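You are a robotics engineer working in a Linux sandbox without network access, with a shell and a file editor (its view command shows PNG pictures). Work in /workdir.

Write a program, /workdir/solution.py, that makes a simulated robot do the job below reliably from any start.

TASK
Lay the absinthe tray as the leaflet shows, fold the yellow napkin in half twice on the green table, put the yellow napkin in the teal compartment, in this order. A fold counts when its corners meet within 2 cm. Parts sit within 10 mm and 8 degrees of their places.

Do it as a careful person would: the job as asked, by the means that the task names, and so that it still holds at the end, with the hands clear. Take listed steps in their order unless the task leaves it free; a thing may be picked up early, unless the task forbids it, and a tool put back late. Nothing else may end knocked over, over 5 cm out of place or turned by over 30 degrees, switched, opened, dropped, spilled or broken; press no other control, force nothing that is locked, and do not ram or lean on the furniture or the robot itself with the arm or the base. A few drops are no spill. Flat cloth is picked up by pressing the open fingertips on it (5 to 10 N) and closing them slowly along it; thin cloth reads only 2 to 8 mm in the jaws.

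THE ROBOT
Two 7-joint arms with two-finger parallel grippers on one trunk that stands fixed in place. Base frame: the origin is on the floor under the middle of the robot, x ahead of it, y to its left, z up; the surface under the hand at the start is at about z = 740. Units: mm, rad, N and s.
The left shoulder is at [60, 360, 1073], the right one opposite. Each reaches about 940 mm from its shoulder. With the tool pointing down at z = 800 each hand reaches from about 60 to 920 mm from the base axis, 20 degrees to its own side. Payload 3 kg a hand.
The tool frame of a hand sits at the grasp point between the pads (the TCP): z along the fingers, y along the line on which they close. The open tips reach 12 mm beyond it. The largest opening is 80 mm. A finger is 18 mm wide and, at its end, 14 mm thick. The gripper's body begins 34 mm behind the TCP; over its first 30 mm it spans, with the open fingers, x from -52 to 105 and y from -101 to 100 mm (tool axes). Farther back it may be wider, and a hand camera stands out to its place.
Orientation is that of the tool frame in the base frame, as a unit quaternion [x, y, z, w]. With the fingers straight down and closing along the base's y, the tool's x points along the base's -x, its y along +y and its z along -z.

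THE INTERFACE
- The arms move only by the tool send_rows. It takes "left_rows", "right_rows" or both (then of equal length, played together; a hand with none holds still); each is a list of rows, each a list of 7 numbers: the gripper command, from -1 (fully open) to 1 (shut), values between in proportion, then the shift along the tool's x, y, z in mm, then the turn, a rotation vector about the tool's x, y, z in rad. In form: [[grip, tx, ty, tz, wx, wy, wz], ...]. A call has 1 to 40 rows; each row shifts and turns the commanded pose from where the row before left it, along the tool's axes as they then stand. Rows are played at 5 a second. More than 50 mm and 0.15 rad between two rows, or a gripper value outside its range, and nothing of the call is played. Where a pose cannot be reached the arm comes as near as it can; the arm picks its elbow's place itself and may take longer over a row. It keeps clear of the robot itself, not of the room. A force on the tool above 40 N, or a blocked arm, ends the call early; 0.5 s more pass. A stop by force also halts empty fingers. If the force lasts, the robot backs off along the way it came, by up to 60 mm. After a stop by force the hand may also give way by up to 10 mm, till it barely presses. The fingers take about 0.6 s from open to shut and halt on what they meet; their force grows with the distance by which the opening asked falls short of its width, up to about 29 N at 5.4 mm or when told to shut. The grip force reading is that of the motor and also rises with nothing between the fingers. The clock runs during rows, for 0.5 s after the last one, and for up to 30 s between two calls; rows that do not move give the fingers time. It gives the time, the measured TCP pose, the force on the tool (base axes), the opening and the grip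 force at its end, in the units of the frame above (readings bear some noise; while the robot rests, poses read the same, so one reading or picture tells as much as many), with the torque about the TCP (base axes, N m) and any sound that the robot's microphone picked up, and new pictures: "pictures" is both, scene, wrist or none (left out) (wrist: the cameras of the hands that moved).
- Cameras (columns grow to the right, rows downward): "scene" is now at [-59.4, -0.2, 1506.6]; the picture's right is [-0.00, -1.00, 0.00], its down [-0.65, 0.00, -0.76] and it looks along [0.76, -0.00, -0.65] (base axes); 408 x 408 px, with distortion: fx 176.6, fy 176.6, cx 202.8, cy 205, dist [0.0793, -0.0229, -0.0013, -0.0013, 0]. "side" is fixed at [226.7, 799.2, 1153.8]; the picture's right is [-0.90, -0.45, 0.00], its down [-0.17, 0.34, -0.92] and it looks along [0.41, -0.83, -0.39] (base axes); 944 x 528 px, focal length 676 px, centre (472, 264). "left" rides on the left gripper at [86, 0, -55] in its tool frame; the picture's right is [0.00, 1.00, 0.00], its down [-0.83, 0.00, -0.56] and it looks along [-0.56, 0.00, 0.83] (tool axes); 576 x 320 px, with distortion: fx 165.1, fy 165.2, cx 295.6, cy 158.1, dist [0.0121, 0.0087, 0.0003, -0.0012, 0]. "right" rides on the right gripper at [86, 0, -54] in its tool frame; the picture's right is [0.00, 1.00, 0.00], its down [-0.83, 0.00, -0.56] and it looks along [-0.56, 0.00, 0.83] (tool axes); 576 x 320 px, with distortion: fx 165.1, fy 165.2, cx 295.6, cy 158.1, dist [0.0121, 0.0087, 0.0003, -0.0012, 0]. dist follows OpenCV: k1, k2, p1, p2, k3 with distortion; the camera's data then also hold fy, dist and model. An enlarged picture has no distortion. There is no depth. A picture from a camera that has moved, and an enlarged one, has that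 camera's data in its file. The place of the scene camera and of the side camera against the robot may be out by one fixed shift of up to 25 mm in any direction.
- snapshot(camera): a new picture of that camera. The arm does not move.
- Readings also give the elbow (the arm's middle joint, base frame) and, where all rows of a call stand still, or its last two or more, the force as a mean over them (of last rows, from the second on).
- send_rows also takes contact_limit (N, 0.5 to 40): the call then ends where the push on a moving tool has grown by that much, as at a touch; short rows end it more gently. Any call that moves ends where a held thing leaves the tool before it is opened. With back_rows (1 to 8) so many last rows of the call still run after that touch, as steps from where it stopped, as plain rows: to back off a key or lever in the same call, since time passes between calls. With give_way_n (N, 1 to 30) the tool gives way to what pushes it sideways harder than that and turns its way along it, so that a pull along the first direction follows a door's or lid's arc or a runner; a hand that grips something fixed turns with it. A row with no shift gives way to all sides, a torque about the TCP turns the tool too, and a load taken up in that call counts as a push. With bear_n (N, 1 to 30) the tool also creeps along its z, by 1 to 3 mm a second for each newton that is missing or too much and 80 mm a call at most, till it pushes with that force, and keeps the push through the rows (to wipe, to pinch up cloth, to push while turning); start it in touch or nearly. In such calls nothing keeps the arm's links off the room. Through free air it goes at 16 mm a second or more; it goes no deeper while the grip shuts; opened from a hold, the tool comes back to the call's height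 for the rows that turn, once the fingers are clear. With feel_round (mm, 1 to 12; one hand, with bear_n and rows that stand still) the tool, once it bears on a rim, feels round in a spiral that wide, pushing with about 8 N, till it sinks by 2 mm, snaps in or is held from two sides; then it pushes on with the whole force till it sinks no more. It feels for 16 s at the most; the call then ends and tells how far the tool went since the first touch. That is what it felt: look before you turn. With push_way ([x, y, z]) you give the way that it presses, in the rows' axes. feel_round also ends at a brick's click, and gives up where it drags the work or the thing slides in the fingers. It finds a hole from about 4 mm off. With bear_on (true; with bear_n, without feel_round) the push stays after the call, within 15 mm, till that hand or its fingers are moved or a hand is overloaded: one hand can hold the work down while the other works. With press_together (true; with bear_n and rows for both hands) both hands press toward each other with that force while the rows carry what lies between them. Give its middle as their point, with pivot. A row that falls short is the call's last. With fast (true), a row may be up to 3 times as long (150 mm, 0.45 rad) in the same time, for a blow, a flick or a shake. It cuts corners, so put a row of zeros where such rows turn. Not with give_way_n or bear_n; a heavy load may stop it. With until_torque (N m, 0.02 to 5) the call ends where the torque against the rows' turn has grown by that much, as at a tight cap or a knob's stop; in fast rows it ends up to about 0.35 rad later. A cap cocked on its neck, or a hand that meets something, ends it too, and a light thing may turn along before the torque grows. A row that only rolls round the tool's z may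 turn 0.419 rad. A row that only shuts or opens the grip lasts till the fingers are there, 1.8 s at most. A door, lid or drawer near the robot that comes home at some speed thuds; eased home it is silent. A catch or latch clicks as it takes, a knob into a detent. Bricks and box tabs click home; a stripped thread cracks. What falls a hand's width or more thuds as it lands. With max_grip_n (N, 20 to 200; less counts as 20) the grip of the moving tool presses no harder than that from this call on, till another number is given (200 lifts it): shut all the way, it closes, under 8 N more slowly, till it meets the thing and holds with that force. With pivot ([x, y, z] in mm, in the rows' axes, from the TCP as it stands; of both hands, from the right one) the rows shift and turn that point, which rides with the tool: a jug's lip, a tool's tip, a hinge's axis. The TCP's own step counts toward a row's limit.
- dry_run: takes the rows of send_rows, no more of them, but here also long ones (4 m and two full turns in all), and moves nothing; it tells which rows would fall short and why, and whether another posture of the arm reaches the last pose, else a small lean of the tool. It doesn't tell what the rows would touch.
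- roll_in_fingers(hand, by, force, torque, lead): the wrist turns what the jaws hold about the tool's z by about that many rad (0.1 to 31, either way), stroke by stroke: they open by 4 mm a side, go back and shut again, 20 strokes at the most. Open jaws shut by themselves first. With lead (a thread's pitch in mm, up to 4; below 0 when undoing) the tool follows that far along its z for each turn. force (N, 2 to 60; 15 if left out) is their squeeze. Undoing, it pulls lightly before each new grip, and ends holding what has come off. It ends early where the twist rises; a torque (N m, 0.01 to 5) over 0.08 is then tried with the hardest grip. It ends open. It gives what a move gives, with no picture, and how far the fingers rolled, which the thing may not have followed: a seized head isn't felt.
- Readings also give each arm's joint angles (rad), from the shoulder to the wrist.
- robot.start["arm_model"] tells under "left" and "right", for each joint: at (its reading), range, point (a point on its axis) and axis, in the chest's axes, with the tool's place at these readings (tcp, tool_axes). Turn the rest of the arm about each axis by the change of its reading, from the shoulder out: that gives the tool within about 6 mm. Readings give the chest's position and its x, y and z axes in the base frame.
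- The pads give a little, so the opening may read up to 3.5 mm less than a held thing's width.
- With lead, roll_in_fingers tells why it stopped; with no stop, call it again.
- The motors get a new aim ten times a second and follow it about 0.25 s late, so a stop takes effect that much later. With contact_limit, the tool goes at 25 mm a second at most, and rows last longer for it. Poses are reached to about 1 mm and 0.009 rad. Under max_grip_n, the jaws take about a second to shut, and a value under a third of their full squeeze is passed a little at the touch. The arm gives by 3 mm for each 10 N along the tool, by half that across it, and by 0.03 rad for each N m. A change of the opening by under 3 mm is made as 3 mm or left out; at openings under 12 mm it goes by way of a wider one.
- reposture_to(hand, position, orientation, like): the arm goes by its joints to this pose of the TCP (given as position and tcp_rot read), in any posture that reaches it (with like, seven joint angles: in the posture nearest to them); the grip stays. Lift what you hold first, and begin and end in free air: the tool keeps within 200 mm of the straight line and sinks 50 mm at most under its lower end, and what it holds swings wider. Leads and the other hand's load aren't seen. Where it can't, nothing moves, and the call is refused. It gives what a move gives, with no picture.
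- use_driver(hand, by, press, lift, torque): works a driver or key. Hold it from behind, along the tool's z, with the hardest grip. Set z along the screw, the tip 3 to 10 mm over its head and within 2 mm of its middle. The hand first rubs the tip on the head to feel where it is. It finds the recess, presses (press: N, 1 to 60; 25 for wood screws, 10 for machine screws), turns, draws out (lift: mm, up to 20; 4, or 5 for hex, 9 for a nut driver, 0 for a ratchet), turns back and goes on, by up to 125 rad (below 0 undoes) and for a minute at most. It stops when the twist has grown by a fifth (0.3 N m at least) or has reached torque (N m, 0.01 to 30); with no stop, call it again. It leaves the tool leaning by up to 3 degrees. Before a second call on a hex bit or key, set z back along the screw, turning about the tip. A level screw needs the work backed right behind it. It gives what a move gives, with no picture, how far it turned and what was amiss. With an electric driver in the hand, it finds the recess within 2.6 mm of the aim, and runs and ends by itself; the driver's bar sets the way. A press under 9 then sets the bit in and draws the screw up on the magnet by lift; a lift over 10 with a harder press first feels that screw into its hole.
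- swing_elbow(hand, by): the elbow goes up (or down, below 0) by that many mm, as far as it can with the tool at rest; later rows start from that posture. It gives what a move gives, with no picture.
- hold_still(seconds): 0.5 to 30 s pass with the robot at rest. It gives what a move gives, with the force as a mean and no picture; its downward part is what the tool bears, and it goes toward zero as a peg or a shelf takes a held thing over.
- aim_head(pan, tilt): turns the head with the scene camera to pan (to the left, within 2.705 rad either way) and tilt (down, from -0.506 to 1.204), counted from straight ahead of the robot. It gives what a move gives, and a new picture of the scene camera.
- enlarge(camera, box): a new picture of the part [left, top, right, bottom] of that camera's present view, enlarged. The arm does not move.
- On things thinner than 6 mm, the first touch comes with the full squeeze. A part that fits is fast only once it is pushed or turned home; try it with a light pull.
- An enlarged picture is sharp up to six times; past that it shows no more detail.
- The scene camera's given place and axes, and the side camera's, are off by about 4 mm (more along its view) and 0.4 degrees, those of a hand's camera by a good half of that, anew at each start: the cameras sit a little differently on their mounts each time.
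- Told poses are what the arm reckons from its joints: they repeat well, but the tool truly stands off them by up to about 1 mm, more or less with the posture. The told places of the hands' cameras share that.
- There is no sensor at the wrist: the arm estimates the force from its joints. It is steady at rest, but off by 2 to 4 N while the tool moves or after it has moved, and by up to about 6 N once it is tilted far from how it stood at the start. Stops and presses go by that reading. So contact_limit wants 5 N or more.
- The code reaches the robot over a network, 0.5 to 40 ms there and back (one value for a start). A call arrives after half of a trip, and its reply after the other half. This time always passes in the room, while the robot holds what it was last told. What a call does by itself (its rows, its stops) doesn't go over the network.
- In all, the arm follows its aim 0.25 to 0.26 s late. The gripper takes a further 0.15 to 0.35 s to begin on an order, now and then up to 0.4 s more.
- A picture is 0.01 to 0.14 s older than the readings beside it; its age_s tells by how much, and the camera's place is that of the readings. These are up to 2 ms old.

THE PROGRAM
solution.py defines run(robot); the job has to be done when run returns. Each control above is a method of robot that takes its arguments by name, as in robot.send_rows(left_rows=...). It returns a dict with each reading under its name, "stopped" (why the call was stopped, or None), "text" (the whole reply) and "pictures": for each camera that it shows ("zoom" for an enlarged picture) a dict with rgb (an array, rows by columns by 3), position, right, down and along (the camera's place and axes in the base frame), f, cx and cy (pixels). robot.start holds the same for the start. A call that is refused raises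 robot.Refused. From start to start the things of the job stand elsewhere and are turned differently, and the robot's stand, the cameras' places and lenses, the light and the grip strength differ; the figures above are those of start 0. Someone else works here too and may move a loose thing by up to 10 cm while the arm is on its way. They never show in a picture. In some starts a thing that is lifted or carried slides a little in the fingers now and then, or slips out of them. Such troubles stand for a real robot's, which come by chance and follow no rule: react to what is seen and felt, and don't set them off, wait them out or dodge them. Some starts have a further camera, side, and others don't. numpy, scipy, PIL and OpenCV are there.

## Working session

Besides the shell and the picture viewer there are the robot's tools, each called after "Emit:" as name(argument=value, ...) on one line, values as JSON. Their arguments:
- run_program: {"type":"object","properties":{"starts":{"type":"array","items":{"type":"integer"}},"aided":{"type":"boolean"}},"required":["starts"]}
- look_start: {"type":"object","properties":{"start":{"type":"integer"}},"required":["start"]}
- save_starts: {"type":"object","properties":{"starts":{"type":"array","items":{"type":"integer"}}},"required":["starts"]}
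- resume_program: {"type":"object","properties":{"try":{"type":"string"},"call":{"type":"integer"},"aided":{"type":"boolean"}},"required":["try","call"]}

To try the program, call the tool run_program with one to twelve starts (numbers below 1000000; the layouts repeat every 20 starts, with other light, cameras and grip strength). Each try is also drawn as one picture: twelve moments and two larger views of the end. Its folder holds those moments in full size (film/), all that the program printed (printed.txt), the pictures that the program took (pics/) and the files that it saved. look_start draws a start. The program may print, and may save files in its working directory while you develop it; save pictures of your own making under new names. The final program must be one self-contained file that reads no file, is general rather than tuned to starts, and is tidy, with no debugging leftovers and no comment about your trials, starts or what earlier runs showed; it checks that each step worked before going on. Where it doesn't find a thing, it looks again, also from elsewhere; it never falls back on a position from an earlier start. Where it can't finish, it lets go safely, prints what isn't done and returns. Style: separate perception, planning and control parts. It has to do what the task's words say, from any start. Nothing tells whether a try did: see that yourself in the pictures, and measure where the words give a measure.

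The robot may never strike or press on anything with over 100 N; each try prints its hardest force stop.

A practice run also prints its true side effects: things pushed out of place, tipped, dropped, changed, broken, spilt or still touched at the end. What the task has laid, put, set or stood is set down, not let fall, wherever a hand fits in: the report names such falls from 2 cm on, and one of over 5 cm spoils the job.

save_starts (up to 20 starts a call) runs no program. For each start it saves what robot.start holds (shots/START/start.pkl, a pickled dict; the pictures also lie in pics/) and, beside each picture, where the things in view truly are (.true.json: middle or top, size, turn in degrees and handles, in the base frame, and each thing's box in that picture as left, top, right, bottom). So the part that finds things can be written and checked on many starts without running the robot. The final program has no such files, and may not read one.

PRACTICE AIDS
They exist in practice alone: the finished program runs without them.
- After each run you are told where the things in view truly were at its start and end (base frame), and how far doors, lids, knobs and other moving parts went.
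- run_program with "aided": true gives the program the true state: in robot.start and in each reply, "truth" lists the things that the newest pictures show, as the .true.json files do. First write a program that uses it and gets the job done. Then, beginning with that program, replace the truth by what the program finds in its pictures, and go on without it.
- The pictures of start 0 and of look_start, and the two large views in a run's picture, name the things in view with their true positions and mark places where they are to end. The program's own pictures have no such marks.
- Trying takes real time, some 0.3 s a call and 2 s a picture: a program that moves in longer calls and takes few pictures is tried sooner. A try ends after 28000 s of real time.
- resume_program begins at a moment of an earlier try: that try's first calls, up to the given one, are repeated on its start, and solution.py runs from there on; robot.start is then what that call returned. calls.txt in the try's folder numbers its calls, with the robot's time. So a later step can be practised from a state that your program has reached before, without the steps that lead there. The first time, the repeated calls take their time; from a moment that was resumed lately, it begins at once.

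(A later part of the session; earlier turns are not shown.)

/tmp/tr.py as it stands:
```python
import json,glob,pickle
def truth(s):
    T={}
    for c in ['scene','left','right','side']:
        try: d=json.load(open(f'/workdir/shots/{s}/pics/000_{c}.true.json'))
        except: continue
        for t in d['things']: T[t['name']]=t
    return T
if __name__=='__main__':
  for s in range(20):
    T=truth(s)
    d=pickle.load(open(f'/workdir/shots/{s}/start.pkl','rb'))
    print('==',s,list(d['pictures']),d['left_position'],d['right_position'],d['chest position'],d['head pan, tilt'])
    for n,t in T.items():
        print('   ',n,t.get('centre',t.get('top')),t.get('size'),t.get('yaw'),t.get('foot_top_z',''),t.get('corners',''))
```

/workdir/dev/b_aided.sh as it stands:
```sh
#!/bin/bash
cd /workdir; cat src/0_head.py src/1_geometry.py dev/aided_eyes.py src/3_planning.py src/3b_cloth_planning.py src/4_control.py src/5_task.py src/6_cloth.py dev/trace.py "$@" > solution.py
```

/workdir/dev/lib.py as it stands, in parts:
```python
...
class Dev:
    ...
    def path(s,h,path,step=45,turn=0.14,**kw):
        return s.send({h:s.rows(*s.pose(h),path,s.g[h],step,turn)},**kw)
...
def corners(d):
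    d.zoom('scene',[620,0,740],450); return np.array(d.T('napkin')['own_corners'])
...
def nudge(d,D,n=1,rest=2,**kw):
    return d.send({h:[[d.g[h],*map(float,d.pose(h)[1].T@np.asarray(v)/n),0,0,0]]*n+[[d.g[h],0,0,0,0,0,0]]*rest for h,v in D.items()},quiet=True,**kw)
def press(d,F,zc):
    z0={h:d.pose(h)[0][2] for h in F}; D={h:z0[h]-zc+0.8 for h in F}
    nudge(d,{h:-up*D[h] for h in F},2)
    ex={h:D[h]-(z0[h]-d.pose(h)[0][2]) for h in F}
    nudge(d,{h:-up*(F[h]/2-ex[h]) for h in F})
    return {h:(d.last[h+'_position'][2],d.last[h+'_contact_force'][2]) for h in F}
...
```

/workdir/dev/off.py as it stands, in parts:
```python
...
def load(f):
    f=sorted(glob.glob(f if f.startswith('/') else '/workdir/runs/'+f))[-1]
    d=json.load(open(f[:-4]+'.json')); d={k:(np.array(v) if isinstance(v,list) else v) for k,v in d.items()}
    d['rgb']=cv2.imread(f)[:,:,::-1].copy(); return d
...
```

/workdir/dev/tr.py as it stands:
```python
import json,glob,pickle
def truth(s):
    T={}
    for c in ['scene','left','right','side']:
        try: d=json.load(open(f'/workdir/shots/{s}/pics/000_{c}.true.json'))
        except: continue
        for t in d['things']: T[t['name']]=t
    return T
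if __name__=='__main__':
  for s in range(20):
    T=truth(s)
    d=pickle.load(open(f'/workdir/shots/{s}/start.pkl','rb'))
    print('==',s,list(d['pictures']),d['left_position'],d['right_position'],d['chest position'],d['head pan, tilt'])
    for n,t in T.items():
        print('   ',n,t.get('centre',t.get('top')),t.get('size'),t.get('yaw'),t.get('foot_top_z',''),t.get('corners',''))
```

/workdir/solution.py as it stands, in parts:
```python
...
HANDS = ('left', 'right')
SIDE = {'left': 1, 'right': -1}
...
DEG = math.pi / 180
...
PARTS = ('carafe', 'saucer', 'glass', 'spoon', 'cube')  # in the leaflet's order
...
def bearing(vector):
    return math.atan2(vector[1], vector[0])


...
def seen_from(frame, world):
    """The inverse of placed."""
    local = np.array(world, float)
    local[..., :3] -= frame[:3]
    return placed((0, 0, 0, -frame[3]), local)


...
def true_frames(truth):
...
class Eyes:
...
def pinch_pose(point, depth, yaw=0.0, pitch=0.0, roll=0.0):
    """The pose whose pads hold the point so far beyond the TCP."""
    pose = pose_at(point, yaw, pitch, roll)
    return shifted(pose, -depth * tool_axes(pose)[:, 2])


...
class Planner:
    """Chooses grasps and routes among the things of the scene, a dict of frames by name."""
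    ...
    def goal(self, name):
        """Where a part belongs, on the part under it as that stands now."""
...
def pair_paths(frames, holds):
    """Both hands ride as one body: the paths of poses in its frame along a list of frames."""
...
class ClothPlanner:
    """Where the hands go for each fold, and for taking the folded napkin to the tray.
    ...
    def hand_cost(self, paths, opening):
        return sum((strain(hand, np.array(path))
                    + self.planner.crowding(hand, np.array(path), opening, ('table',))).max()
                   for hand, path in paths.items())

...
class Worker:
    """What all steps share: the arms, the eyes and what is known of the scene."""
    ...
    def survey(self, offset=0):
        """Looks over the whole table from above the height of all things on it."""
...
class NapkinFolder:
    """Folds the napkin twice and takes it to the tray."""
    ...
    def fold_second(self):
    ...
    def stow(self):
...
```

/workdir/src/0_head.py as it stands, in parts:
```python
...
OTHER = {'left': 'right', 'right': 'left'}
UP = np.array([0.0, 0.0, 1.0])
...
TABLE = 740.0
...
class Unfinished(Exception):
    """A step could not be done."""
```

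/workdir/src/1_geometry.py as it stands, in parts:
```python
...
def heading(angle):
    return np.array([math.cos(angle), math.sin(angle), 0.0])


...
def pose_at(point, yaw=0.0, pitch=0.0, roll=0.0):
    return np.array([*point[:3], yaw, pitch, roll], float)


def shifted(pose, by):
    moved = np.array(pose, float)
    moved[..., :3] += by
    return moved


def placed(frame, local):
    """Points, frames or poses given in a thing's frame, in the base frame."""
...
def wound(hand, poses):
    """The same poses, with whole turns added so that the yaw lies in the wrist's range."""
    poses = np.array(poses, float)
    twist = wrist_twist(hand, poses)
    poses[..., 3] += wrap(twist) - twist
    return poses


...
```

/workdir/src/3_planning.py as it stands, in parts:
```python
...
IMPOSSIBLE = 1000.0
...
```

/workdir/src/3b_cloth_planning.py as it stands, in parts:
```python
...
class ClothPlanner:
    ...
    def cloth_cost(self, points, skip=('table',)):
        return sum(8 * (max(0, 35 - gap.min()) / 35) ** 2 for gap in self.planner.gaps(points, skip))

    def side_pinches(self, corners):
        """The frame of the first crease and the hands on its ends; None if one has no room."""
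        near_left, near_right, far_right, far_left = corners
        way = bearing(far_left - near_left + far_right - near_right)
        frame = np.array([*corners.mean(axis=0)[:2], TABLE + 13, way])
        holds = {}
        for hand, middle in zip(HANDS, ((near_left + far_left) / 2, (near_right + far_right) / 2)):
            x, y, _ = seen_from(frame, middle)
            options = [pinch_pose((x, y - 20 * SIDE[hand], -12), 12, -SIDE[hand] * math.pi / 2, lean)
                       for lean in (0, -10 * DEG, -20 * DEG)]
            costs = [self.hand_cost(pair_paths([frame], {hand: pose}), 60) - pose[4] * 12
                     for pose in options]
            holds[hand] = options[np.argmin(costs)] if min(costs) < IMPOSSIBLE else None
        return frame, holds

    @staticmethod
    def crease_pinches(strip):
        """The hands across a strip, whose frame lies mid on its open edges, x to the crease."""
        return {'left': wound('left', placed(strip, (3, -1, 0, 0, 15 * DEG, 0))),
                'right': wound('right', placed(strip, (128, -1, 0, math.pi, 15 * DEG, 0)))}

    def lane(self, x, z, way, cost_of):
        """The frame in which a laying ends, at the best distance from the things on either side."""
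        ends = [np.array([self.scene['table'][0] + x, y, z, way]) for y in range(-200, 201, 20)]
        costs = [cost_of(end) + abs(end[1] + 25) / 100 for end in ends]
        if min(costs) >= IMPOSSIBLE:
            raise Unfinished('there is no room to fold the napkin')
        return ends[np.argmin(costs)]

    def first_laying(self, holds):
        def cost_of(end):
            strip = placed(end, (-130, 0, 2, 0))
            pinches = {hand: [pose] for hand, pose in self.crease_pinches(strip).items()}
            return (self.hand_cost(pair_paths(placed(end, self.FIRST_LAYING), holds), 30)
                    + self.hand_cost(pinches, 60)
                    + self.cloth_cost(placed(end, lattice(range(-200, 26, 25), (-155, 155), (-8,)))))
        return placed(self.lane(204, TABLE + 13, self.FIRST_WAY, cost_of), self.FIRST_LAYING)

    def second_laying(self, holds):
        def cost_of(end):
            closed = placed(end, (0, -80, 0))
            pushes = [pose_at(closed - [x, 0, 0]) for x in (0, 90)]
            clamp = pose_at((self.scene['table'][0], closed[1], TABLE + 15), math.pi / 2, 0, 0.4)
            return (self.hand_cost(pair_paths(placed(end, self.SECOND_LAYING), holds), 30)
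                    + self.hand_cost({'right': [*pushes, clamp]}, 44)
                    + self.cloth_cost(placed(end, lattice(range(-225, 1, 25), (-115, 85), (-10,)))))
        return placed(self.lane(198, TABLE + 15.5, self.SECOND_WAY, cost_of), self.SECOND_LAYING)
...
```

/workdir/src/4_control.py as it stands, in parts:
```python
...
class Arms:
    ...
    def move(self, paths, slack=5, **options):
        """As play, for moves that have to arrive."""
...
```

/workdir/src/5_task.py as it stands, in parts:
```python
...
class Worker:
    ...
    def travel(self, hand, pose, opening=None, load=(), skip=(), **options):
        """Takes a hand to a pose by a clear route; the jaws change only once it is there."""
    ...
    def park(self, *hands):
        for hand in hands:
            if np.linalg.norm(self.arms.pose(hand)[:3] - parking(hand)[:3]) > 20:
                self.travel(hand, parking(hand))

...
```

```bash
cd /workdir; cat src/6_cloth* dev/aided_eyes.py dev/trace.py; cat /tmp/t2.py
```

```text
class NapkinFolder:
    """Folds the napkin twice and takes it to the tray."""

    def __init__(self, worker):
        self.worker, self.arms, self.eyes = worker, worker.arms, worker.eyes
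        self.scene, self.planner = worker.scene, ClothPlanner(worker.planner)
        self.middle = None

    def look_from_above(self, hand, point, yaw, height):
        """Sets a hand's camera straight over a point."""
        pose = pose_at(point + UP * height, yaw, -19 * DEG)
        self.worker.park(OTHER[hand])
        self.worker.travel(hand, within_reach(hand, shifted(pose, -tool_axes(pose) @ (86, 0, -55))), 80)

    def holds(self, way):
        """The frame midway between the hands, and their poses in it."""
        poses = {hand: self.arms.pose(hand) for hand in HANDS}
        frame = np.array([*(poses['left'] + poses['right'])[:3] / 2, way])
        return frame, {hand: seen_from(frame, pose) for hand, pose in poses.items()}

    def carry(self, frames, holds, **options):
        self.arms.move(pair_paths(frames, holds), slack=12, **options)

    def let_go(self):
        self.arms.jaws(HANDS, 30, jaw_step=15, rest=0)
        self.arms.nudge({hand: UP * 60 for hand in HANDS})
        self.arms.nudge({hand: UP * 120 for hand in HANDS})

    def check_pinches(self, least):
        """Lets the cloth down again unless each hand has enough of it."""
        if any(self.arms.opening(hand) < thickness for hand, thickness in least.items()):
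            self.arms.nudge({hand: UP * (TABLE + 18 - self.arms.pose(hand)[2]) for hand in HANDS},
                            step=10)
            self.let_go()
            return False
        return True

    def fold_first(self):
        arms = self.arms
        self.look_from_above('left', self.eyes.napkin.mean(axis=0), 0, 380)
        corners = self.eyes.flat_napkin('left', self.eyes.napkin.mean(axis=0))
        frame, holds = self.planner.side_pinches(corners)
        for hand, path in pair_paths([shifted(frame, UP * 190)], holds).items():
            self.worker.travel(hand, path[0], 60)
        frame, holds = self.planner.side_pinches(self.eyes.napkin_sides(corners))
        laying = self.planner.first_laying(holds)
        self.carry([shifted(frame, UP * 50), shifted(frame, UP * 4)], holds, step=30)
        arms.wait(HANDS, 6, bear_n=7)
        arms.jaws(HANDS, 0, jaw_step=4, rest=0, bear_n=7)
        arms.wait(HANDS, 3)
        frame, holds = self.holds(frame[3])
        arms.nudge({hand: UP * 30 for hand in HANDS}, step=15)
        self.eyes.corners('pinch1')
        if not self.check_pinches({'left': 0.5, 'right': 0.5}):
            return False
        hanging = shifted(frame, UP * 172)
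        self.carry([hanging], holds, step=15)
        self.carry([(hanging + laying[0]) / 2, laying[0]], holds, step=20, turn=0.08, rest=3)
        self.carry(laying[1:], holds, step=15)
        self.let_go()
        self.middle = placed(laying[-1], (-55, 0, -18))
        return True

    def pinch_crease(self, strip):
        """Pinches up a ridge at the open edges, then takes that ridge at the first crease too."""
        arms, pinches = self.arms, self.planner.crease_pinches(strip)
        across = heading(strip[3])
        self.worker.travel('left', shifted(pinches['left'], UP * 150 - 60 * across), 60)
        self.worker.travel('right', shifted(pinches['right'], UP * 150 + 40 * across), 46)
        for heights in ((60, 82), (24, 46), (19, 41)):
            arms.move({hand: [shifted(pinches[hand], UP * z)] for hand, z in zip(HANDS, heights)},
                      step=30, rest=2 * (heights[0] < 20))
        arms.press('left', 7, TABLE + 15.2)
        arms.jaws(['left'], 0, jaw_step=4, rest=3)
        arms.nudge({'left': UP * 28.5}, step=10, rest=2)
        arms.nudge({'right': -UP * 22}, step=11, rest=2)
        arms.press('right', 3, TABLE + 15.6)
        arms.jaws(['right'], 0, jaw_step=4, rest=3)
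        arms.nudge({'right': UP * 1.5})
        height = arms.pose('right')[2] + 25 - strip[2]
        arms.play({hand: [shifted(pose, UP * height)] for hand, pose in pinches.items()}, step=10)

    def fold_second(self):
        arms = self.arms
        self.look_from_above('left', self.middle, -45 * DEG, 260)
        strip = self.eyes.strip('left', self.middle)
        self.pinch_crease(strip)
        self.eyes.corners('pinch2')
        if not self.check_pinches({'left': 2.3, 'right': 1.5}):
            return False
        way, across = strip[3] + math.pi / 2, heading(strip[3])
        frame, holds = self.holds(way)
        hanging = placed(frame, (-20, 0, TABLE + 190.5 - frame[2], 0))
        self.carry([hanging], holds, step=15, rest=2)
        arms.nudge({'left': -12 * across, 'right': 12 * across}, step=1, contact_limit=5)
        frame, holds = self.holds(way)
        laying = self.planner.second_laying(holds)
        self.carry(laying[:1], holds, step=20, turn=0.07, rest=3)
        loose = placed(laying[-1], (-150, 70, -22))
        self.eyes.headshot(loose, 200, 'hang')
        for tries_left in (1, 0):
            self.carry(laying[1:], holds, step=15)
            if self.eyes.corner_spread(loose) < 16 or not tries_left:
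                break
            self.carry([shifted(laying[3], UP * 45), shifted(laying[0], 55 * heading(way)), laying[0]],
                       holds, step=25, rest=3)
        self.let_go()
        self.middle = placed(laying[-1], (-75, -5, -18))
        return True

    def push_to_edge(self):
        """Slides the folded napkin, by its closed corner, till the loose corners overhang."""
        arms, front = self.arms, self.scene['table'][0]
        self.look_from_above('right', self.middle - [30, 0, 0], 0, 300)
        loose, closed = self.eyes.folded('right', self.middle - [30, 0, 0])
        back = unit((closed - loose) * [1, 1, 0])
        pose = pose_at((*closed[:2], TABLE + 13.5), bearing(back))
        self.worker.travel('right', shifted(pose, 8 * back + UP * 50), 44)
        arms.move({'right': [shifted(pose, 8 * back + UP * 8)]}, step=25)
        arms.move({'right': [shifted(pose, 8 * back)]}, step=4)
        offset = loose - self.eyes.loose_corners_from_head(loose)
        pose = shifted(pose, -13 * back)
        for _ in range(4):
            missing = (loose[0] - front + 36) / back[0]
            if missing < 3:
                break
            pose = shifted(pose, -missing * back)
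            arms.move({'right': [pose]}, step=8)
            loose = self.eyes.loose_corners_from_head(loose - missing * back) + offset
        arms.move({'right': [shifted(pose, 15 * back), shifted(pose, 15 * back + UP * 100)]}, step=20)
        self.middle = (loose + pose[:3]) / 2
        return loose

    def clamp(self, loose):
        """Takes all four loose corners at the table's edge; False if some are missed."""
        arms, front = self.arms, self.scene['table'][0]
        self.worker.travel('right', pose_at((front + 25, loose[1], TABLE + 150), math.pi / 2), 80)
        tip = self.eyes.overhang('right', loose)
        for lean in np.array([32, 27, 22, 19]) * DEG:
            approach, closing = self.planner.edge_clamp(tip, lean)
            if arms.can_follow('right', approach + closing):
                break
        else:
            raise Unfinished('the napkin cannot be reached at the edge of the table')
        arms.move({'right': approach}, step=25)
        arms.play({'right': closing}, step=4, jaw_step=6)
        arms.jaws(['right'], 0, rest=4)
        log('clamp lean %.0f' % (lean / DEG), 'open', arms.opening('right'))
        if arms.opening('right') > 2.5:
            return True
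        arms.play({'right': closing[::-1] + approach[::-1]}, step=10, jaw_step=10)
        return False

    def stow(self):
        arms = self.arms
        if not self.clamp(self.push_to_edge()):
            return False
        path, way = self.planner.tray_laying()
        log('tray laying', seen_from(self.scene['tray'], path[-1]), path[0])
        arms.move({'right': self.planner.peeling(arms.pose('right'))}, step=15, rest=2)
        self.worker.travel('right', path[0], load=self.planner.HANGING, step=25)
        arms.wait(['right'], 3)
        self.eyes.headshot(path[0][:3] - UP * 100, 320, 'hangX')
        arms.move({'right': path[1:]}, step=15, slack=10)
        arms.jaws(['right'], 36, jaw_step=12, rest=0)
        arms.move({'right': [shifted(path[-1], 12 * way + UP * 12),
                             shifted(path[-1], 25 * way + UP * 60)]}, step=10, slack=10)
        middle = placed(self.scene['tray'], COMPARTMENT)
        self.look_from_above('right', middle, 0, 300)
        return self.eyes.napkin_in_tray('right', middle)


def run(robot):
    worker = Worker(robot)
    layer, folder = TrayLayer(worker), NapkinFolder(worker)
    try:
        worker.survey()
        for name in PARTS:
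            worker.persist(f'the {name} is not laid', lambda: layer.lay(name), 10)
        worker.persist('the napkin is not folded', folder.fold_first, 3)
        worker.persist('the napkin is folded only once', folder.fold_second, 3)
        worker.persist('the napkin is not in the compartment', folder.stow, 3)
    except Unfinished as what:
        print('Not done:', what)
    worker.withdraw()

import pickle, os
KEYS = dict(carafe='carafe', saucer='saucer', glass='glass', spoon='slotted spoon', cube='cube', rest='rest', tray='tray', leaflet='leaflet', table='table', napkin='napkin')
def log(*a):
    open('log.txt', 'a').write(' '.join(np.array2string(x, precision=1, suppress_small=True, separator=',').replace(' ', '') if isinstance(x, np.ndarray) else str(x) for x in a) + '\n')
def true_frames(truth):
    out = {}
    for t in truth or []:
        for k, e in KEYS.items():
            if not t['name'].endswith(e): continue
            if k == 'napkin': out[k] = np.array(t['own_corners']); continue
            if k == 'table': out[k] = np.array([t['top'][0] - 350, t['top'][1], 740, 0.]); continue
            yaw = t['yaw'] * DEG + dict(spoon=math.pi, rest=math.pi / 2, leaflet=math.pi / 2).get(k, 0)
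            f = np.array([*t['centre'][:2], t['foot_top_z'][0], wrap(yaw)])
            if k == 'leaflet': f = placed(f, (-96.5, 0, 0, 0))
            out[k] = f
    return out
class Eyes:
    def __init__(s, robot, arms):
        s.robot, s.arms, s.scene, s.n = robot, arms, {}, 0
        s.mount = {}; s.truth = true_frames(robot.start['truth']); s.raw = {}
        for h in HANDS:
            pic = robot.start['pictures'][h]; p = arms.pose(h); R = tool_axes(p)
            s.mount[h] = (R.T @ (np.array(pic['position']) - p[:3]), R.T @ np.array([pic['right'], pic['down'], pic['along']]).T, pic)
        s.head = robot.start['pictures']['scene']
        os.makedirs('v', exist_ok=True)
    def shoot(s, hand, box, tag, **kw):
        r = s.robot.enlarge(camera=hand, box=[float(b) for b in box]); z = dict(r['pictures']['zoom']); T = true_frames(r['truth'])
        for k, f in T.items():
            if k in s.truth and k != 'napkin' and k != kw.get('held') and distance(f, s.truth[k]) > 4 and k != kw.get('name'): log('  MOVED', k, s.truth[k], f)
        s.truth.update(T); s.raw.update({t['name']: t for t in r['truth']})
        z['rgb'] = cv2.imencode('.png', z['rgb'])[1]
        pickle.dump(dict(pic=z, hand=hand, tag=tag, truth=dict(s.truth), seen=list(T), raw=r['truth'], pose=s.arms.pose(hand) if hand in HANDS else None, opening=s.arms.opening(hand) if hand in HANDS else None, scene={k: v.copy() for k, v in s.scene.items()}, **kw), open('v/%03d_%s.pkl' % (s.n, tag), 'wb')); s.n += 1
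        return T
    def box(s, hand, P, span):
        t, A, pic = s.mount[hand]; p = s.arms.pose(hand); R = tool_axes(p); q = (R @ A).T @ (P - p[:3] - R @ t); H, W = pic['rgb'].shape[:2]
        hh = np.clip(span / 2 * pic['f'] / q[2], H / 12, H / 2); hw = hh * W / H
        u = np.clip(pic['cx'] + pic['f'] * q[0] / q[2], hw, W - hw); v = np.clip(pic['cy'] + pic['f'] * q[1] / q[2], hh, H - hh)
        return u - hw, v - hh, u + hw, v + hh
    def overview(s, hand):
        pic = s.mount[hand][2]; hh = 100; hw = 180; u, v = pic['cx'], 320 - hh - 18
        s.shoot(hand, (u - hw, v - hh, u + hw, v + hh), 'survey')
    def take_stock(s, views):
        s.napkin = s.truth['napkin']
        for k, f in s.truth.items():
            if k != 'napkin': s.scene[k] = f.copy()
        if 'leaflet' in s.scene and not hasattr(s, 'read'):
            s.read = 1; h = 'left' if s.scene['leaflet'][1] > 0 else 'right'
            s.shoot('scene', (120, 150, 290, 320), 'head')
    def find(s, hand, name, span):
        old = s.scene[name].copy(); T = s.shoot(hand, s.box(hand, old[:3] + UP * HEIGHT[name], span), 'find_' + name, name=name, span=span)
        if name not in T: raise Trouble('the %s is not where it was' % name)
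        s.scene[name] = T[name].copy()
        if SYMMETRY[name] == 24: s.scene[name][3] = old[3]
        elif name == 'cube': s.scene[name][3] = old[3] + wrap(T[name][3] - old[3], math.pi / 2)
        d = s.scene[name] - old; d[3] = wrap(d[3]) / DEG
        log('find', hand, name, span, s.scene[name], 'd', d, 'tilt', s.tilt(name))
        return s.scene[name]
    def tilt(s, name): return [t.get('tilt') for n, t in s.raw.items() if n.endswith(KEYS[name])][0]
    def inhand(s, hand, name, tag):
        t = [t for n, t in s.raw.items() if n.endswith(KEYS[name])][0]; p = s.arms.pose(hand)
        log('  held', name, tag, (np.array(t['centre']) - p[:3]) @ tool_axes(p), 'yaw %.0f' % (wrap(t['yaw'] * DEG - p[3]) / DEG), 'tilt', t.get('tilt'), 'foot', t['foot_top_z'][0], 'open', s.arms.opening(hand), 'z %.1f' % p[2], 'F', s.arms.reading[hand + '_contact_force'])
    def dev(s, hand, name, tag):
        s.shoot(hand, (0, 0, 576, 320), tag + '_' + name, held=name); s.inhand(hand, name, tag)
    def before_setting_down(s, hand, name, held, final):
        T = s.shoot(hand, (0, 0, 576, 320), 'hover_' + name, held=name, final=final, grasp=held); s.inhand(hand, name, 'hover')
        for k in ('tray', 'saucer', 'glass', 'spoon'):
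            if k in T and k != name: s.scene[k] = T[k].copy()
        return held
    def corners(s, tag, way=math.pi / 4):
        C = s.truth['napkin']; L = seen_from([*C.mean(0), way], C) * [1, -1, 1]
        log('NAP', tag, 'S %.1f' % max(np.linalg.norm(a - b) for a in C for b in C), L.round().astype(int), 'at', C.mean(0), 'open', s.arms.opening('left'), s.arms.opening('right'), 't', s.arms.reading['time_s']); return C
    def headshot(s, P, span, tag):
        pic = s.head; q = np.array([pic['right'], pic['down'], pic['along']]) @ (P - np.array(pic['position'])); hh = max(34, span / 2 * pic['f'] / q[2])
        u = np.clip(pic['cx'] + pic['f'] * q[0] / q[2], hh, 408 - hh); v = np.clip(pic['cy'] + pic['f'] * q[1] / q[2], hh, 408 - hh)
        s.shoot('scene', (u - hh, v - hh, u + hh, v + hh), tag); return s.corners(tag)
    def flat_napkin(s, hand, P):
        s.shoot(hand, s.box(hand, P, 420), 'flat'); s.napkin = s.truth['napkin']; return s.napkin
    def napkin_sides(s, corners):
        for h, k in zip(HANDS, ((0, 3), (1, 2))): s.shoot(h, s.box(h, corners[list(k)].mean(0), 230), 'side')
        return s.truth['napkin']
    def strip(s, hand, P):
        s.shoot(hand, s.box(hand, P, 240), 'strip'); C = s.corners('strip'); c = C[0] + C[3] - C[1] - C[2]
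        return np.array([*C.mean(0)[:2], TABLE + 1, bearing(c) - math.pi / 2])
    def corner_spread(s, P):
        C = s.headshot(P, 150, 'held'); return max(np.linalg.norm(a - b) for a in C for b in C)
    def folded(s, hand, P):
        s.shoot(hand, s.box(hand, P, 330), 'folded'); C = s.corners('folded'); z = pickle.load(open('v/%03d_folded.pkl' % (s.n - 1), 'rb'))['pic']
        a = cv2.GaussianBlur(cv2.imdecode(z['rgb'], 1), (0, 0), 1).astype('f4'); m = ((a[..., 0] > a[..., 1] * 1.05) & (a[..., 1] > a[..., 2] * 1.7) & (a[..., 1] > a[..., 0] * .55) & (a[..., 0] > 40)).astype('u1')
        uv = max(cv2.findContours(m, cv2.RETR_EXTERNAL, cv2.CHAIN_APPROX_NONE)[0], key=cv2.contourArea)[:, 0] + .5
        v = ((uv - [z['cx'], z['cy']]) / z['f']) @ np.array([z['right'], z['down']]) + z['along']; O = z['position'] + v * ((746 - z['position'][2]) / v[:, 2:])
        X = C.mean(0); g = unit((np.array([t for n, t in s.raw.items() if n.endswith('napkin')][0]['centre']) - X) * [1, 1, 0]); F = [*X, bearing(g)]; L = seen_from(F, O)
        cuts = [L[abs(L[:, 0] - a) < 3, 1] for a in (130, 145, 160)]
        K = placed(F, (145 + np.mean([np.ptp(q) for q in cuts]) / 2, np.mean([(q.max() + q.min()) / 2 for q in cuts]), 0))
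        return X, K
    def loose_corners_from_head(s, P):
        return s.headshot(P, 200, 'push').mean(0)
    def overhang(s, hand, P):
        s.shoot(hand, s.box(hand, P, 150), 'over'); C = s.corners('over'); return np.array([C[:, 0].min(), C[:, 1].mean(), 740])
    def napkin_in_tray(s, hand, P):
        s.shoot(hand, s.box(hand, P, 330), 'end'); s.corners('end')
        log('   centre', seen_from(s.scene['tray'], [t for n, t in s.raw.items() if n.endswith('napkin')][0]['centre']) - COMPARTMENT); return True

_next = Planner.next_transfer
def _traced(self, name, napkin):
    import time; t = time.process_time(); m = _next(self, name, napkin)
    log('PLAN', name, m.hand, 'cost %.1f' % m.cost, 'spot', m.spot, 'yaw %.0f pitch %.0f rel roll %.0f spin %.0f' % (wrap(m.grasp[3] + self.scene[name][3]) / DEG, m.grasp[4] / DEG, m.release[5] / DEG, m.spin / DEG), 'cpu %.1f' % (time.process_time() - t)); return m
Planner.next_transfer = _traced
_play = Arms.play
def _tplay(self, paths, **kw):
    r = _play(self, paths, **kw)
    for h, p in paths.items():
        e = self.pose(h)[:3] - p[-1][:3]
        if r or np.linalg.norm(e) > 4: log('  STOP', h, str(r)[:70], e, self.pose(h), [t for t in self.reading['text'].split('\n') if 'short' in t])
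    return r
Arms.play = _tplay
_lay = TrayLayer.lay
def _tlay(self, name):
    r = _lay(self, name)
    if r: log('LAID', name, np.array(self.planner.misfit(name)) * [1, 1, 1 / DEG], 't', self.arms.reading['time_s'])
    return r
TrayLayer.lay = _tlay

_run = run
def run(robot):
    import traceback
    try: _run(robot)
    except Exception: log(traceback.format_exc()); print('EXC')
import sys,time,os; sys.path[:0]=['/workdir','/workdir/dev']; os.chdir('/tmp')
from solution import *
from tr import truth
for s in range(20):
    T=true_frames(list(truth(s).values())); nap=T.pop('napkin')
    if 'leaflet' not in T: T['leaflet']=np.array([T['table'][0]+420,0,740,0.])
    P=Planner(T); t=time.time()
    for n in PARTS: T[n]=P.goal(n)
    C=ClothPlanner(P); f,h=C.side_pinches(nap); L=C.first_laying(h)
    strip=placed(L[-1],(-130,0,-18,0)); pin=C.crease_pinches(strip); fr=np.array([*(pin['left']+pin['right'])[:3]/2,strip[3]+math.pi/2]); h2={k:seen_from(fr,v) for k,v in pin.items()}
    L2=C.second_laying(h2); path,way=C.tray_laying()
    print(s,'lean',h['right'][4].round(2),'c1 %.1f'%C.hand_cost(pair_paths([f],h),60),'lanes',L[-1][1],L2[-1][1],'c %.1f %.1f'%(C.hand_cost(pair_paths(L,h),30),C.hand_cost(pair_paths(L2,h2),30)),'end',seen_from(T['tray'],path[-1])[:2].round(),'yaw %.0f'%(path[0][3]/DEG),'lean %.0f'%(np.abs(np.array(path)[:,4:]).max()/DEG),'c %.1f'%C.hand_cost({'right':path},36),'%.1fs'%(time.time()-t))
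print(np.round(C.edge_clamp(np.array([T['table'][0]-38,-70,740]),.5)[1],1))
```

```bash
cd /workdir; bash dev/b_aided.sh; cat > /tmp/t3.py <<'E'
import sys,time,os; sys.path[:0]=['/workdir','/workdir/dev']; os.chdir('/tmp')
from solution import *
from tr import truth
np.set_printoptions(precision=1,suppress=True,linewidth=200)
for s in range(20):
    T=true_frames(list(truth(s).values())); nap=T.pop('napkin')
    if 'leaflet' not in T: T['leaflet']=np.array([T['table'][0]+420,0,740,0.]); print('noleaf',end=' ')
    P=Planner(T)
    for n in PARTS: T[n]=P.goal(n)
    C=ClothPlanner(P)
    NL,NR,FR,FL=nap; way=bearing(FL-NL+FR-NR); frame=np.array([*nap.mean(0)[:2],753,way])
    out=[]
    for hand,mid in zip(HANDS,((NL+FL)/2,(NR+FR)/2)):
        x,y,_=seen_from(frame,mid)
        for yaw in (-1,1):
          for lean in (0,-15,-30):
            p=pinch_pose((x,y-20*SIDE[hand],-12),12,yaw*SIDE[hand]*math.pi/2,-yaw*lean*DEG)
            out.append(C.hand_cost(pair_paths([frame],{hand:p}),60))
    print(s,'F',T['table'][0].round(),'nap',nap.mean(0)[:2],'way %.0f'%(way/DEG),'tray',T['tray'][[0,1]],'%.0f'%(T['tray'][3]/DEG),'glass',T['glass'][:2],'car',T['carafe'][:2],'rest',T['rest'][:2],np.minimum(99,out))
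E
python3 /tmp/t3.py
```

```text
0 F 370.0 nap [561.2   6.8] way 1 tray [ 602. -323.] -109 glass [ 715.3 -318.1] car [ 682.2 -414.1] rest [507. 363.] [ 0.  0.  0. 99. 99. 99.  0.  0.  0. 99. 99. 99.]
1 F 320.0 nap [511.2   6.8] way 1 tray [ 505. -369.] -168 glass [ 567.5 -463.6] car [ 468.2 -484.7] rest [482. 408.] [ 0.  0.  0. 99. 99. 99.  0.  0.  0. 99. 99. 99.]
noleaf 2 F 420.0 nap [611.2  56.8] way 1 tray [ 623. -251.] 97 glass [ 523.3 -305. ] car [ 511.  -204.3] rest [615. 456.] [ 0.   0.   0.   3.8  3.8  3.9  0.   0.   0.  99.  99.  99. ]
3 F 370.0 nap [561.2   6.8] way 1 tray [ 638. -368.] 100 glass [ 541.3 -427.2] car [ 523.7 -327.2] rest [599. 424.] [ 0.  0.  0. 99. 99. 99.  0.  0.  0. 99. 99. 99.]
4 F 420.0 nap [611.2   7. ] way 2 tray [ 656. -367.] -104 glass [ 768.4 -352.3] car [ 743.9 -450.7] rest [570. 386.] [ 0.  0.  0. 99. 99. 99.  0.  0.  0. 99. 99. 99.]
noleaf 5 F 420.0 nap [645.2   6. ] way 3 tray [ 605. -377.] -17 glass [ 596.2 -264. ] car [ 693.2 -293.7] rest [620. 375.] [ 0.   0.   0.  99.  99.  99.   0.5  0.   0.   3.7  3.7  3.8]
noleaf Traceback (most recent call last):
  File "/tmp/t3.py", line 19, in <module>
    print(s,'F',T['table'][0].round(),'nap',nap.mean(0)[:2],'way %.0f'%(way/DEG),'tray',T['tray'][[0,1]],'%.0f'%(T['tray'][3]/DEG),'glass',T['glass'][:2],'car',T['carafe'][:2],'rest',T['rest'][:2],np.minimum(99,out))
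                                                                                                                                                                                       ~^^^^^^^^
KeyError: 'rest'
```

```bash
cd /workdir; sed -i "s/'rest',T\['rest'\]\[:2\],/'rest',T.get('rest',[0,0])[:2],/" /tmp/t3.py; python3 /tmp/t3.py; sed -n 1,200p dev/e38.py | head -80
```

```text
0 F 370.0 nap [561.2   6.8] way 1 tray [ 602. -323.] -109 glass [ 715.3 -318.1] car [ 682.2 -414.1] rest [507. 363.] [ 0.  0.  0. 99. 99. 99.  0.  0.  0. 99. 99. 99.]
1 F 320.0 nap [511.2   6.8] way 1 tray [ 505. -369.] -168 glass [ 567.5 -463.6] car [ 468.2 -484.7] rest [482. 408.] [ 0.  0.  0. 99. 99. 99.  0.  0.  0. 99. 99. 99.]
noleaf 2 F 420.0 nap [611.2  56.8] way 1 tray [ 623. -251.] 97 glass [ 523.3 -305. ] car [ 511.  -204.3] rest [615. 456.] [ 0.   0.   0.   3.8  3.8  3.9  0.   0.   0.  99.  99.  99. ]
3 F 370.0 nap [561.2   6.8] way 1 tray [ 638. -368.] 100 glass [ 541.3 -427.2] car [ 523.7 -327.2] rest [599. 424.] [ 0.  0.  0. 99. 99. 99.  0.  0.  0. 99. 99. 99.]
4 F 420.0 nap [611.2   7. ] way 2 tray [ 656. -367.] -104 glass [ 768.4 -352.3] car [ 743.9 -450.7] rest [570. 386.] [ 0.  0.  0. 99. 99. 99.  0.  0.  0. 99. 99. 99.]
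noleaf 5 F 420.0 nap [645.2   6. ] way 3 tray [ 605. -377.] -17 glass [ 596.2 -264. ] car [ 693.2 -293.7] rest [620. 375.] [ 0.   0.   0.  99.  99.  99.   0.5  0.   0.   3.7  3.7  3.8]
noleaf 6 F 470.0 nap [683.  98.] way 2 tray [ 735. -216.] 93 glass [ 631.8 -263. ] car [ 626.5 -161.6] rest [0, 0] [ 0.1  0.1  0.1  2.7  2.7  2.8  0.   0.   0.  99.  99.  99. ]
7 F 370.0 nap [561.2 106.8] way 1 tray [ 583. -261.] -38 glass [ 615.2 -152.3] car [ 695.2 -214.8] rest [650. 484.] [ 0.1  0.1  0.1  3.   3.   3.1 99.  99.   2.9 99.  99.  99. ]
noleaf 8 F 470.0 nap [645.2 -11.2] way 1 tray [ 672. -430.] -85 glass [ 773.5 -379.5] car [ 782.3 -480.6] rest [670. 325.] [ 0.   0.   0.  99.  99.  99.   0.   0.   0.   3.9  3.9  4. ]
9 F 370.0 nap [561.2 -43.2] way 1 tray [ 630. -337.] 90 glass [ 524.5 -378.5] car [ 524.5 -277. ] rest [652. 338.] [ 0.   0.   0.  99.  99.  99.   4.3  3.8  0.   3.7  3.8  3.8]
10 F 270.0 nap [ 471.2 -103. ] way 1 tray [ 535. -536.] -81 glass [ 632.7 -478.5] car [ 648.6 -578.8] rest [0, 0] [ 0.   0.   0.  99.  99.  99.   0.1  0.   0.   3.2  3.2  3.3]
noleaf 11 F 470.0 nap [661.2 -43.2] way 1 tray [ 773. -477.] -77 glass [ 866.5 -412.8] car [ 889.3 -511.7] rest [674. 342.] [ 0.   0.   0.  99.  99.  99.   0.1  0.1  0.1  3.   3.1  3.1]
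12 F 270.0 nap [461.2 -43.2] way 1 tray [ 486. -429.] 130 glass [ 431.9 -528.6] car [ 366.6 -450.9] rest [555. 336.] [ 0.  0.  0. 99. 99. 99.  0.  0.  0. 99. 99. 99.]
noleaf 13 F 370.0 nap [538.   -0.5] way 5 tray [ 673. -414.] 65 glass [ 559.8 -407. ] car [ 602.7 -315. ] rest [586. 368.] [ 0.   0.   0.  99.  99.  99.   0.   0.   0.   4.   4.1  4.2]
noleaf 14 F 420.0 nap [599.5 -73.8] way -3 tray [ 670. -493.] 170 glass [ 692.5 -604.1] car [ 592.6 -586.5] rest [627. 262.] [ 0.   0.   0.  99.  99.  99.   0.   0.   0.   3.9  4.   4. ]
15 F 470.0 nap [661.2 -43.2] way 1 tray [ 714. -431.] -134 glass [ 818.7 -474.4] car [ 748.2 -547.4] rest [708. 350.] [ 0.   0.   0.  99.  99.  99.   0.1  0.1  0.1  3.   3.1  3.1]
16 F 270.0 nap [461.2   6.8] way 1 tray [ 512. -321.] -108 glass [ 625.2 -314.1] car [ 593.8 -410.7] rest [468. 365.] [ 0.  0.  0. 99. 99. 99.  0.  0.  0. 99. 99. 99.]
noleaf 17 F 420.0 nap [611.2 106.8] way 1 tray [ 659. -206.] 76 glass [ 546.6 -220.7] car [ 571.1 -122.3] rest [723. 497.] [ 0.1  0.1  0.1  2.7  2.8  2.8  2.6  3.   0.  99.  99.  99. ]
18 F 320.0 nap [511.2   6.8] way 1 tray [ 584. -408.] -163 glass [ 654.5 -496.8] car [ 557.5 -526.4] rest [454. 389.] [ 0.  0.  0. 99. 99. 99.  0.  0.  0. 99. 99. 99.]
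19 F 420.0 nap [611.2   6.8] way 1 tray [ 637. -381.] -22 glass [ 638.  -267.6] car [ 732.2 -305.7] rest [562. 375.] [ 0.   0.   0.  99.  99.  99.  99.   0.8  0.  99.  99.  99. ]
def run(robot):
    d=Dev(robot); d.zoom('scene',[650,-150,740],700); H=('left','right')
    v=variant('e38'); P=dict(rise=25,wc=46,FC=3,atC=128,atO=3,FO=7,oc=-1)
    front=d.T('table')['top'][0]-350
    fold1r(d,[front+165,0],math.radians(-45),away=True); home(d)
    log(d,'f1',V(math.pi/4),V(-math.pi/4),P=v)
    roll,endz=[(0,8),(.35,14),(.7,45)][v//4]
    c,l=lay9(d,*grab5(d,pics=False,**P),np.array([front+255,-70,0]),0,y0=[0,30][v%2],roll=roll,endz=endz)
    let_go(d,c,l); LOG[-1].pop('P'); d.zoom('scene',[front+100,-30,740],260)
    if v%4<2: stroke(d,c,l,c*6-l*[5,2][v%2],[1.5,5][v//4%2],'str')
    push_out2(d,front,36)
    tau=math.radians([21,32,45][v%3]); side=-1
    edge_clamp2(d,front,tau,side=side); peel(d,tau,side)
    o,ex,ey=tray_frame(d); air_lay2(d,o-ey*66,unit(-ex-ey))
```

```bash
cd /workdir; python3 - <<'E'
import re
p='src/3b_cloth_planning.py'; s=open(p).read()
a=s.index('    def side_pinches'); b=s.index('    @staticmethod\n    def crease_pinches')
s=s[:a]+'''    @staticmethod
    def side_pinches(corners):
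        """The frame of the first crease, and the hands on its ends."""
        near_left, near_right, far_right, far_left = corners
        way = bearing(far_left - near_left + far_right - near_right)
        frame = np.array([*corners.mean(axis=0)[:2], TABLE + 13, way])
        holds = {}
        for hand, middle in zip(HANDS, ((near_left + far_left) / 2, (near_right + far_right) / 2)):
            x, y, _ = seen_from(frame, middle)
            holds[hand] = pose_at((x, y - 20 * SIDE[hand], 0), -SIDE[hand] * math.pi / 2)
        return frame, holds

    def room_making(self, corners):
        """How far to the left the flat napkin has to slide for both hands to fit over its sides."""
        frame, holds = self.side_pinches(corners)
        slides = np.arange(-150, 151, 30)
        costs = [self.hand_cost(pair_paths([placed(frame, (0, slide, 0, 0))], holds), 60)
                 + self.cloth_cost(corners + [0, slide, 2]) * (slide != 0)
                 + 2 * (slide != 0) + abs(slide) / 100 for slide in slides]
        if min(costs) >= IMPOSSIBLE:
            raise Unfinished('there is no room to take the napkin')
        return slides[np.argmin(costs)]

'''+s[b:]
open(p,'w').write(s)
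p='src/6_cloth.py'; s=open(p).read()
s=s.replace('''    def fold_first(self):
''','''    def slide_flat(self, corners, slide):
        """Draws the flat napkin sideways under the open fingertips."""
        arms, hand = self.arms, 'left' if slide > 0 else 'right'
        frame, holds = self.planner.side_pinches(corners)
        pose = wound(hand, placed(frame, holds[hand]))
        self.worker.park(OTHER[hand])
        self.worker.travel(hand, shifted(pose, UP * 50), 80)
        arms.move({hand: [shifted(pose, UP * 6)]}, step=25, rest=2)
        arms.press(hand, 5, TABLE + 13.5)
        arms.nudge({hand: slide * heading(frame[3] + math.pi / 2)}, step=8, bear_n=5)
        arms.nudge({hand: UP * 80}, step=20)
        self.eyes.napkin = corners + [0, slide, 0]

    def fold_first(self):
''')
s=s.replace('''        frame, holds = self.planner.side_pinches(corners)
        for hand, path in pair''','''        slide = self.planner.room_making(corners)
        if slide:
            self.slide_flat(corners, slide)
            return False
        frame, holds = self.planner.side_pinches(corners)
        for hand, path in pair''')
s=s.replace("folder.fold_first, 3)","folder.fold_first, 5)")
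open(p,'w').write(s)
E
bash dev/b_aided.sh
sed -i 's/C=ClothPlanner(P); f,h=C.side_pinches(nap)/C=ClothPlanner(P); sl=C.room_making(nap); print("slide",sl,end=" "); f,h=C.side_pinches(nap+[0,sl,0])/' /tmp/t2.py; python3 /tmp/t2.py; grep -n "def fold1r" -A32 dev/lib.py
```

```text
slide 0 0 lean 0.0 c1 0.1 lanes 0.0 120.0 c 0.2 0.2 end [ 37. -29.] yaw 26 lean 0 c 0.1 0.3s
slide 0 1 lean 0.0 c1 0.1 lanes -20.0 80.0 c 0.8 0.2 end [ 37. -29.] yaw -33 lean 0 c 0.2 0.3s
slide 0 2 lean 0.0 c1 0.1 lanes 20.0 120.0 c 0.2 0.2 end [ 37. -29.] yaw 52 lean 0 c 1.7 0.3s
slide 0 3 lean 0.0 c1 0.1 lanes -20.0 0.0 c 0.2 0.2 end [-37. -29.] yaw 145 lean 0 c 0.6 0.3s
slide 0 4 lean 0.0 c1 0.1 lanes -40.0 60.0 c 5.6 0.2 end [ 37. -29.] yaw 31 lean 0 c 0.1 0.3s
slide 0 5 lean 0.0 c1 0.5 lanes 0.0 100.0 c 0.2 0.2 end [-37. -29.] yaw 28 lean 0 c 0.1 0.4s
slide 0 6 lean 0.0 c1 0.1 lanes 80.0 100.0 c 0.2 2.0 end [ 37. -29.] yaw 48 lean 14 c 1.7 0.3s
slide 90 7 lean 0.0 c1 0.1 lanes 140.0 160.0 c 0.3 0.6 end [-37. -29.] yaw 7 lean 0 c 0.1 0.3s
slide 0 8 lean 0.0 c1 0.1 lanes -20.0 -20.0 c 0.2 0.2 end [ 37. -29.] yaw 50 lean 0 c 0.1 0.6s
slide 60 9 lean 0.0 c1 0.1 lanes -20.0 60.0 c 0.2 0.2 end [-37. -29.] yaw 135 lean 0 c 0.9 0.4s
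slide 0 10 lean 0.0 c1 0.1 lanes 60.0 -20.0 c 0.4 0.2 end [-37. -29.] yaw -36 lean 0 c 0.2 0.2s
slide 0 11 lean 0.0 c1 0.1 lanes -20.0 -20.0 c 0.2 0.2 end [ 37. -29.] yaw 58 lean 0 c 0.1 0.3s
slide 0 12 lean 0.0 c1 0.1 lanes -20.0 -20.0 c 0.2 0.2 end [ 37. -29.] yaw -95 lean 0 c 1.0 0.5s
slide 0 13 lean 0.0 c1 0.1 lanes -20.0 -20.0 c 0.2 0.2 end [-37. -29.] yaw 110 lean 7 c 0.9 0.3s
slide 0 14 lean 0.0 c1 0.1 lanes -60.0 -20.0 c 0.2 0.2 end [ 37. -29.] yaw -55 lean 0 c 0.2 0.2s
slide 0 15 lean 0.0 c1 0.1 lanes -20.0 -20.0 c 1.4 0.2 end [ 37. -29.] yaw 1 lean 0 c 0.1 0.3s
slide 0 16 lean 0.0 c1 0.1 lanes 0.0 120.0 c 0.2 0.2 end [ 37. -29.] yaw 27 lean 0 c 0.1 0.3s
slide 0 17 lean 0.0 c1 2.7 lanes 120.0 160.0 c 0.3 0.4 end [ 37. -29.] yaw 31 lean 0 c 1.8 0.6s
slide 0 18 lean 0.0 c1 0.1 lanes -20.0 20.0 c 0.2 0.2 end [ 37. -29.] yaw -28 lean 0 c 0.2 0.5s
slide 30 19 lean 0.0 c1 0.1 lanes -20.0 80.0 c 0.2 0.2 end [-37. -29.] yaw 23 lean 0 c 0.1 0.4s
[[ 4.246e+02 -7.000e+01  7.417e+02  1.600e+00  0.000e+00  5.000e-01
   8.000e+01]
 [ 4.326e+02 -7.000e+01  7.599e+02  1.600e+00  0.000e+00  5.000e-01
   8.000e+01]
 [ 4.370e+02 -7.000e+01  7.683e+02  1.600e+00  0.000e+00  5.000e-01
   7.000e+01]
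 [ 4.153e+02 -7.000e+01  7.604e+02  1.600e+00  0.000e+00  5.000e-01
   1.600e+01]
 [ 4.100e+02 -7.000e+01  7.575e+02  1.600e+00  0.000e+00  5.000e-01
   0.000e+00]]
155:def fold1r(d,S,th,w=60,b=20,F=7,hang=172,drag=40,slant=0,delta=0,away=False):
156-    """lay the strip with its middle at S, crease toward the robot, turned by th"""
157-    H=('left','right')
158-    NL,NR,FR,FL=C=np.array(d.T('napkin')['own_corners']); M=C.mean(0)
159-    ex=unit((FL-NL)+(FR-NR)); ey=np.cross(up,ex); yaw=math.atan2(ex[1],ex[0])
160-    spec={'left':((NL+FL)/2-ey*b+ex*delta,tool(yaw-math.pi/2),w,ex),'right':((NR+FR)/2+ey*b+ex*delta,tool(yaw+math.pi/2),w,ex)}
161-    d.both({h:[(s[0]+up*200,s[1])] for h,s in spec.items()})
162-    pinch(d,spec,F,anchored=False)
163-    c=sum(d.pose(h)[0] for h in H)/2; l=V(th) if away else -V(th); a=th-yaw
164-    E=np.array([*S[:2],c[2]])+l*55
165-    A=E-l*(140+drag)
166-    c=c+ex*slant
167-    pair_move(d,H,[(c+up*140,0),(c+up*hang,0)],step=15,quiet=True)
168-    pair_move(d,H,[((c+A)/2+up*hang,a/2),(A+up*hang,a)],step=20,turn=0.08)
169-    d.still(H,3)
170-    pair_move(d,H,[(A+up*140,0),(E-l*120+up*97,0),(E+up*6,0)],step=15)
171-    d.grips(H,30,2)
172-    pair_move(d,H,[(E+up*60,0),(E+up*200,0)],step=40)
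173-def close_on(d,H,w,F,speed=4):
174-    n=int(w/speed)
175-    for k in range(3):
176-        r=d.send({h:[[float(g),0,0,0,0,0,0] for g in np.linspace(grip_for(d.last[h+'_opening']),1,n+1)[1:]] for h in H},bear_n=F,quiet=True)
177-        if not r['stopped']: break
178-        n=2
179-    for h in H: d.g[h]=1
180-    d.still(H,3)
181-def rel(C,o,a,b): return [(int(round((q-o)@a)),int(round((q-o)@b))) for q in C]
182-def corners(d):
183-    d.zoom('scene',[620,0,740],450); return np.array(d.T('napkin')['own_corners'])
184-def fold2(d,near=22,far=18,F=14,w=60,po=15,pc=10,lay=1,look=False,hang=147,speed=4,wc=None):
185-    H=('left','right')
186-    C=corners(d); NL,NR,FR,FL=C
187-    c=unit(NL+FL-NR-FR); c[2]=0; l=np.cross(up,c); M=C.mean(0); M[2]=741   # l: open edge -> crease
```

```bash
cd /workdir; cat > dev/fake.py <<'E'
"""kinematic smoke test of the cloth code paths"""
import sys,os,pickle; sys.path[:0]=['/workdir','/workdir/dev']; os.makedirs('/tmp/fake',exist_ok=True); os.chdir('/tmp/fake')
from solution import *
import solution
from tr import truth
class Fake:
    def __init__(s,k):
        s.start=pickle.load(open(f'/workdir/shots/{k}/start.pkl','rb')); s.T=list(truth(k).values()); s.start['truth']=s.T; s.r=dict(s.start); s.calls=0; s.rows=0
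    def send_rows(s,**kw):
        s.calls+=1
        for h in HANDS:
            for row in kw.get(h+'_rows',[]):
                assert np.linalg.norm(row[1:4])<=50 and np.linalg.norm(row[4:])<=.15,row
                R=Rotation.from_quat(s.r[h+'_tcp_rot']); s.r[h+'_position']=np.array(s.r[h+'_position'])+R.apply(row[1:4]); s.r[h+'_tcp_rot']=(R*Rotation.from_rotvec(row[4:])).as_quat(); s.r[h+'_opening']=max(3,40*(1-row[0])); s.rows+=1
        s.r['stopped']=None; s.r['text']=''; return dict(s.r)
    def dry_run(s,**kw): return dict(text='')
    def enlarge(s,camera,box):
        z=dict(s.start['pictures'][camera]); return dict(pictures=dict(zoom=z),truth=s.T)
for k in map(int,sys.argv[1:]):
    r=Fake(k); w=Worker(r); f=NapkinFolder(w); w.survey()
    for n in PARTS: w.scene[n]=w.planner.goal(n)
    Eyes.folded=lambda s,h,P:(P-[100,0,0],P+[100,0,0])
    Eyes.strip=lambda s,h,P:np.array([*P[:2]-75*heading(-2.36+math.pi/2+math.pi/2+math.pi/2)[:2]*0,741,-45*DEG])
    Eyes.overhang=lambda s,h,P:P
    Eyes.loose_corners_from_head=lambda s,P:P
    print(f.fold_first(),f.fold_second(),f.stow(),r.calls,r.rows)
E
python3 dev/fake.py 0 7 2>&1 | tail -20; tail -20 /tmp/fake/log.txt
```

```text
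True True True 63 851
Traceback (most recent call last):
  File "/workdir/dev/fake.py", line 26, in <module>
    print(f.fold_first(),f.fold_second(),f.stow(),r.calls,r.rows)
                         ~~~~~~~~~~~~~^^
  File "/workdir/solution.py", line 999, in fold_second
    self.look_from_above('left', self.middle, -45 * DEG, 260)
    ~~~~~~~~~~~~~~~~~~~~^^^^^^^^^^^^^^^^^^^^^^^^^^^^^^^^^^^^^
  File "/workdir/solution.py", line 908, in look_from_above
    pose = pose_at(point + UP * height, yaw, -19 * DEG)
                   ~~~~~~^~~~~~~~~~~~~
TypeError: unsupported operand type(s) for +: 'NoneType' and 'float'
[212,-7,0]] at [561.2,6.8,741.] open 3 3 t 0.0
NAP held S 433.0 [[-8,-216,0],
[-212,7,0],
[8,217,0],
[212,-7,0]] at [561.2,6.8,741.] open 3 3 t 0.0
NAP held S 433.0 [[-8,-216,0],
[-212,7,0],
[8,217,0],
[212,-7,0]] at [561.2,6.8,741.] open 3 3 t 0.0
clamp lean 32 open 3
tray laying [36.8,-29.2,28.,2.4,0.,0.] [481.3,-182.,990.,0.5,0.,0.]
NAP hangX S 433.0 [[-8,-216,0],
[-212,7,0],
[8,217,0],
[212,-7,0]] at [561.2,6.8,741.] open 30.0 3 t 0.0
NAP end S 433.0 [[-8,-216,0],
[-212,7,0],
[8,217,0],
[212,-7,0]] at [561.2,6.8,741.] open 30.0 80.0 t 0.0
   centre [-297.5,-74.5,-6.]
```

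```bash
cd /workdir; sed -i "s/separator=',').replace(' ', '')/separator=',').replace(' ', '').replace('\\\\n', '')/" dev/aided_eyes.py; grep -n "def log" -A1 dev/aided_eyes.py; bash dev/b_aided.sh
```

```text
4:def log(*a):
5-    open('log.txt', 'a').write(' '.join(np.array2string(x, precision=1, suppress_small=True, separator=',').replace(' ', '').replace('\n', '') if isinstance(x, np.ndarray) else str(x) for x in a) + '\n')
```

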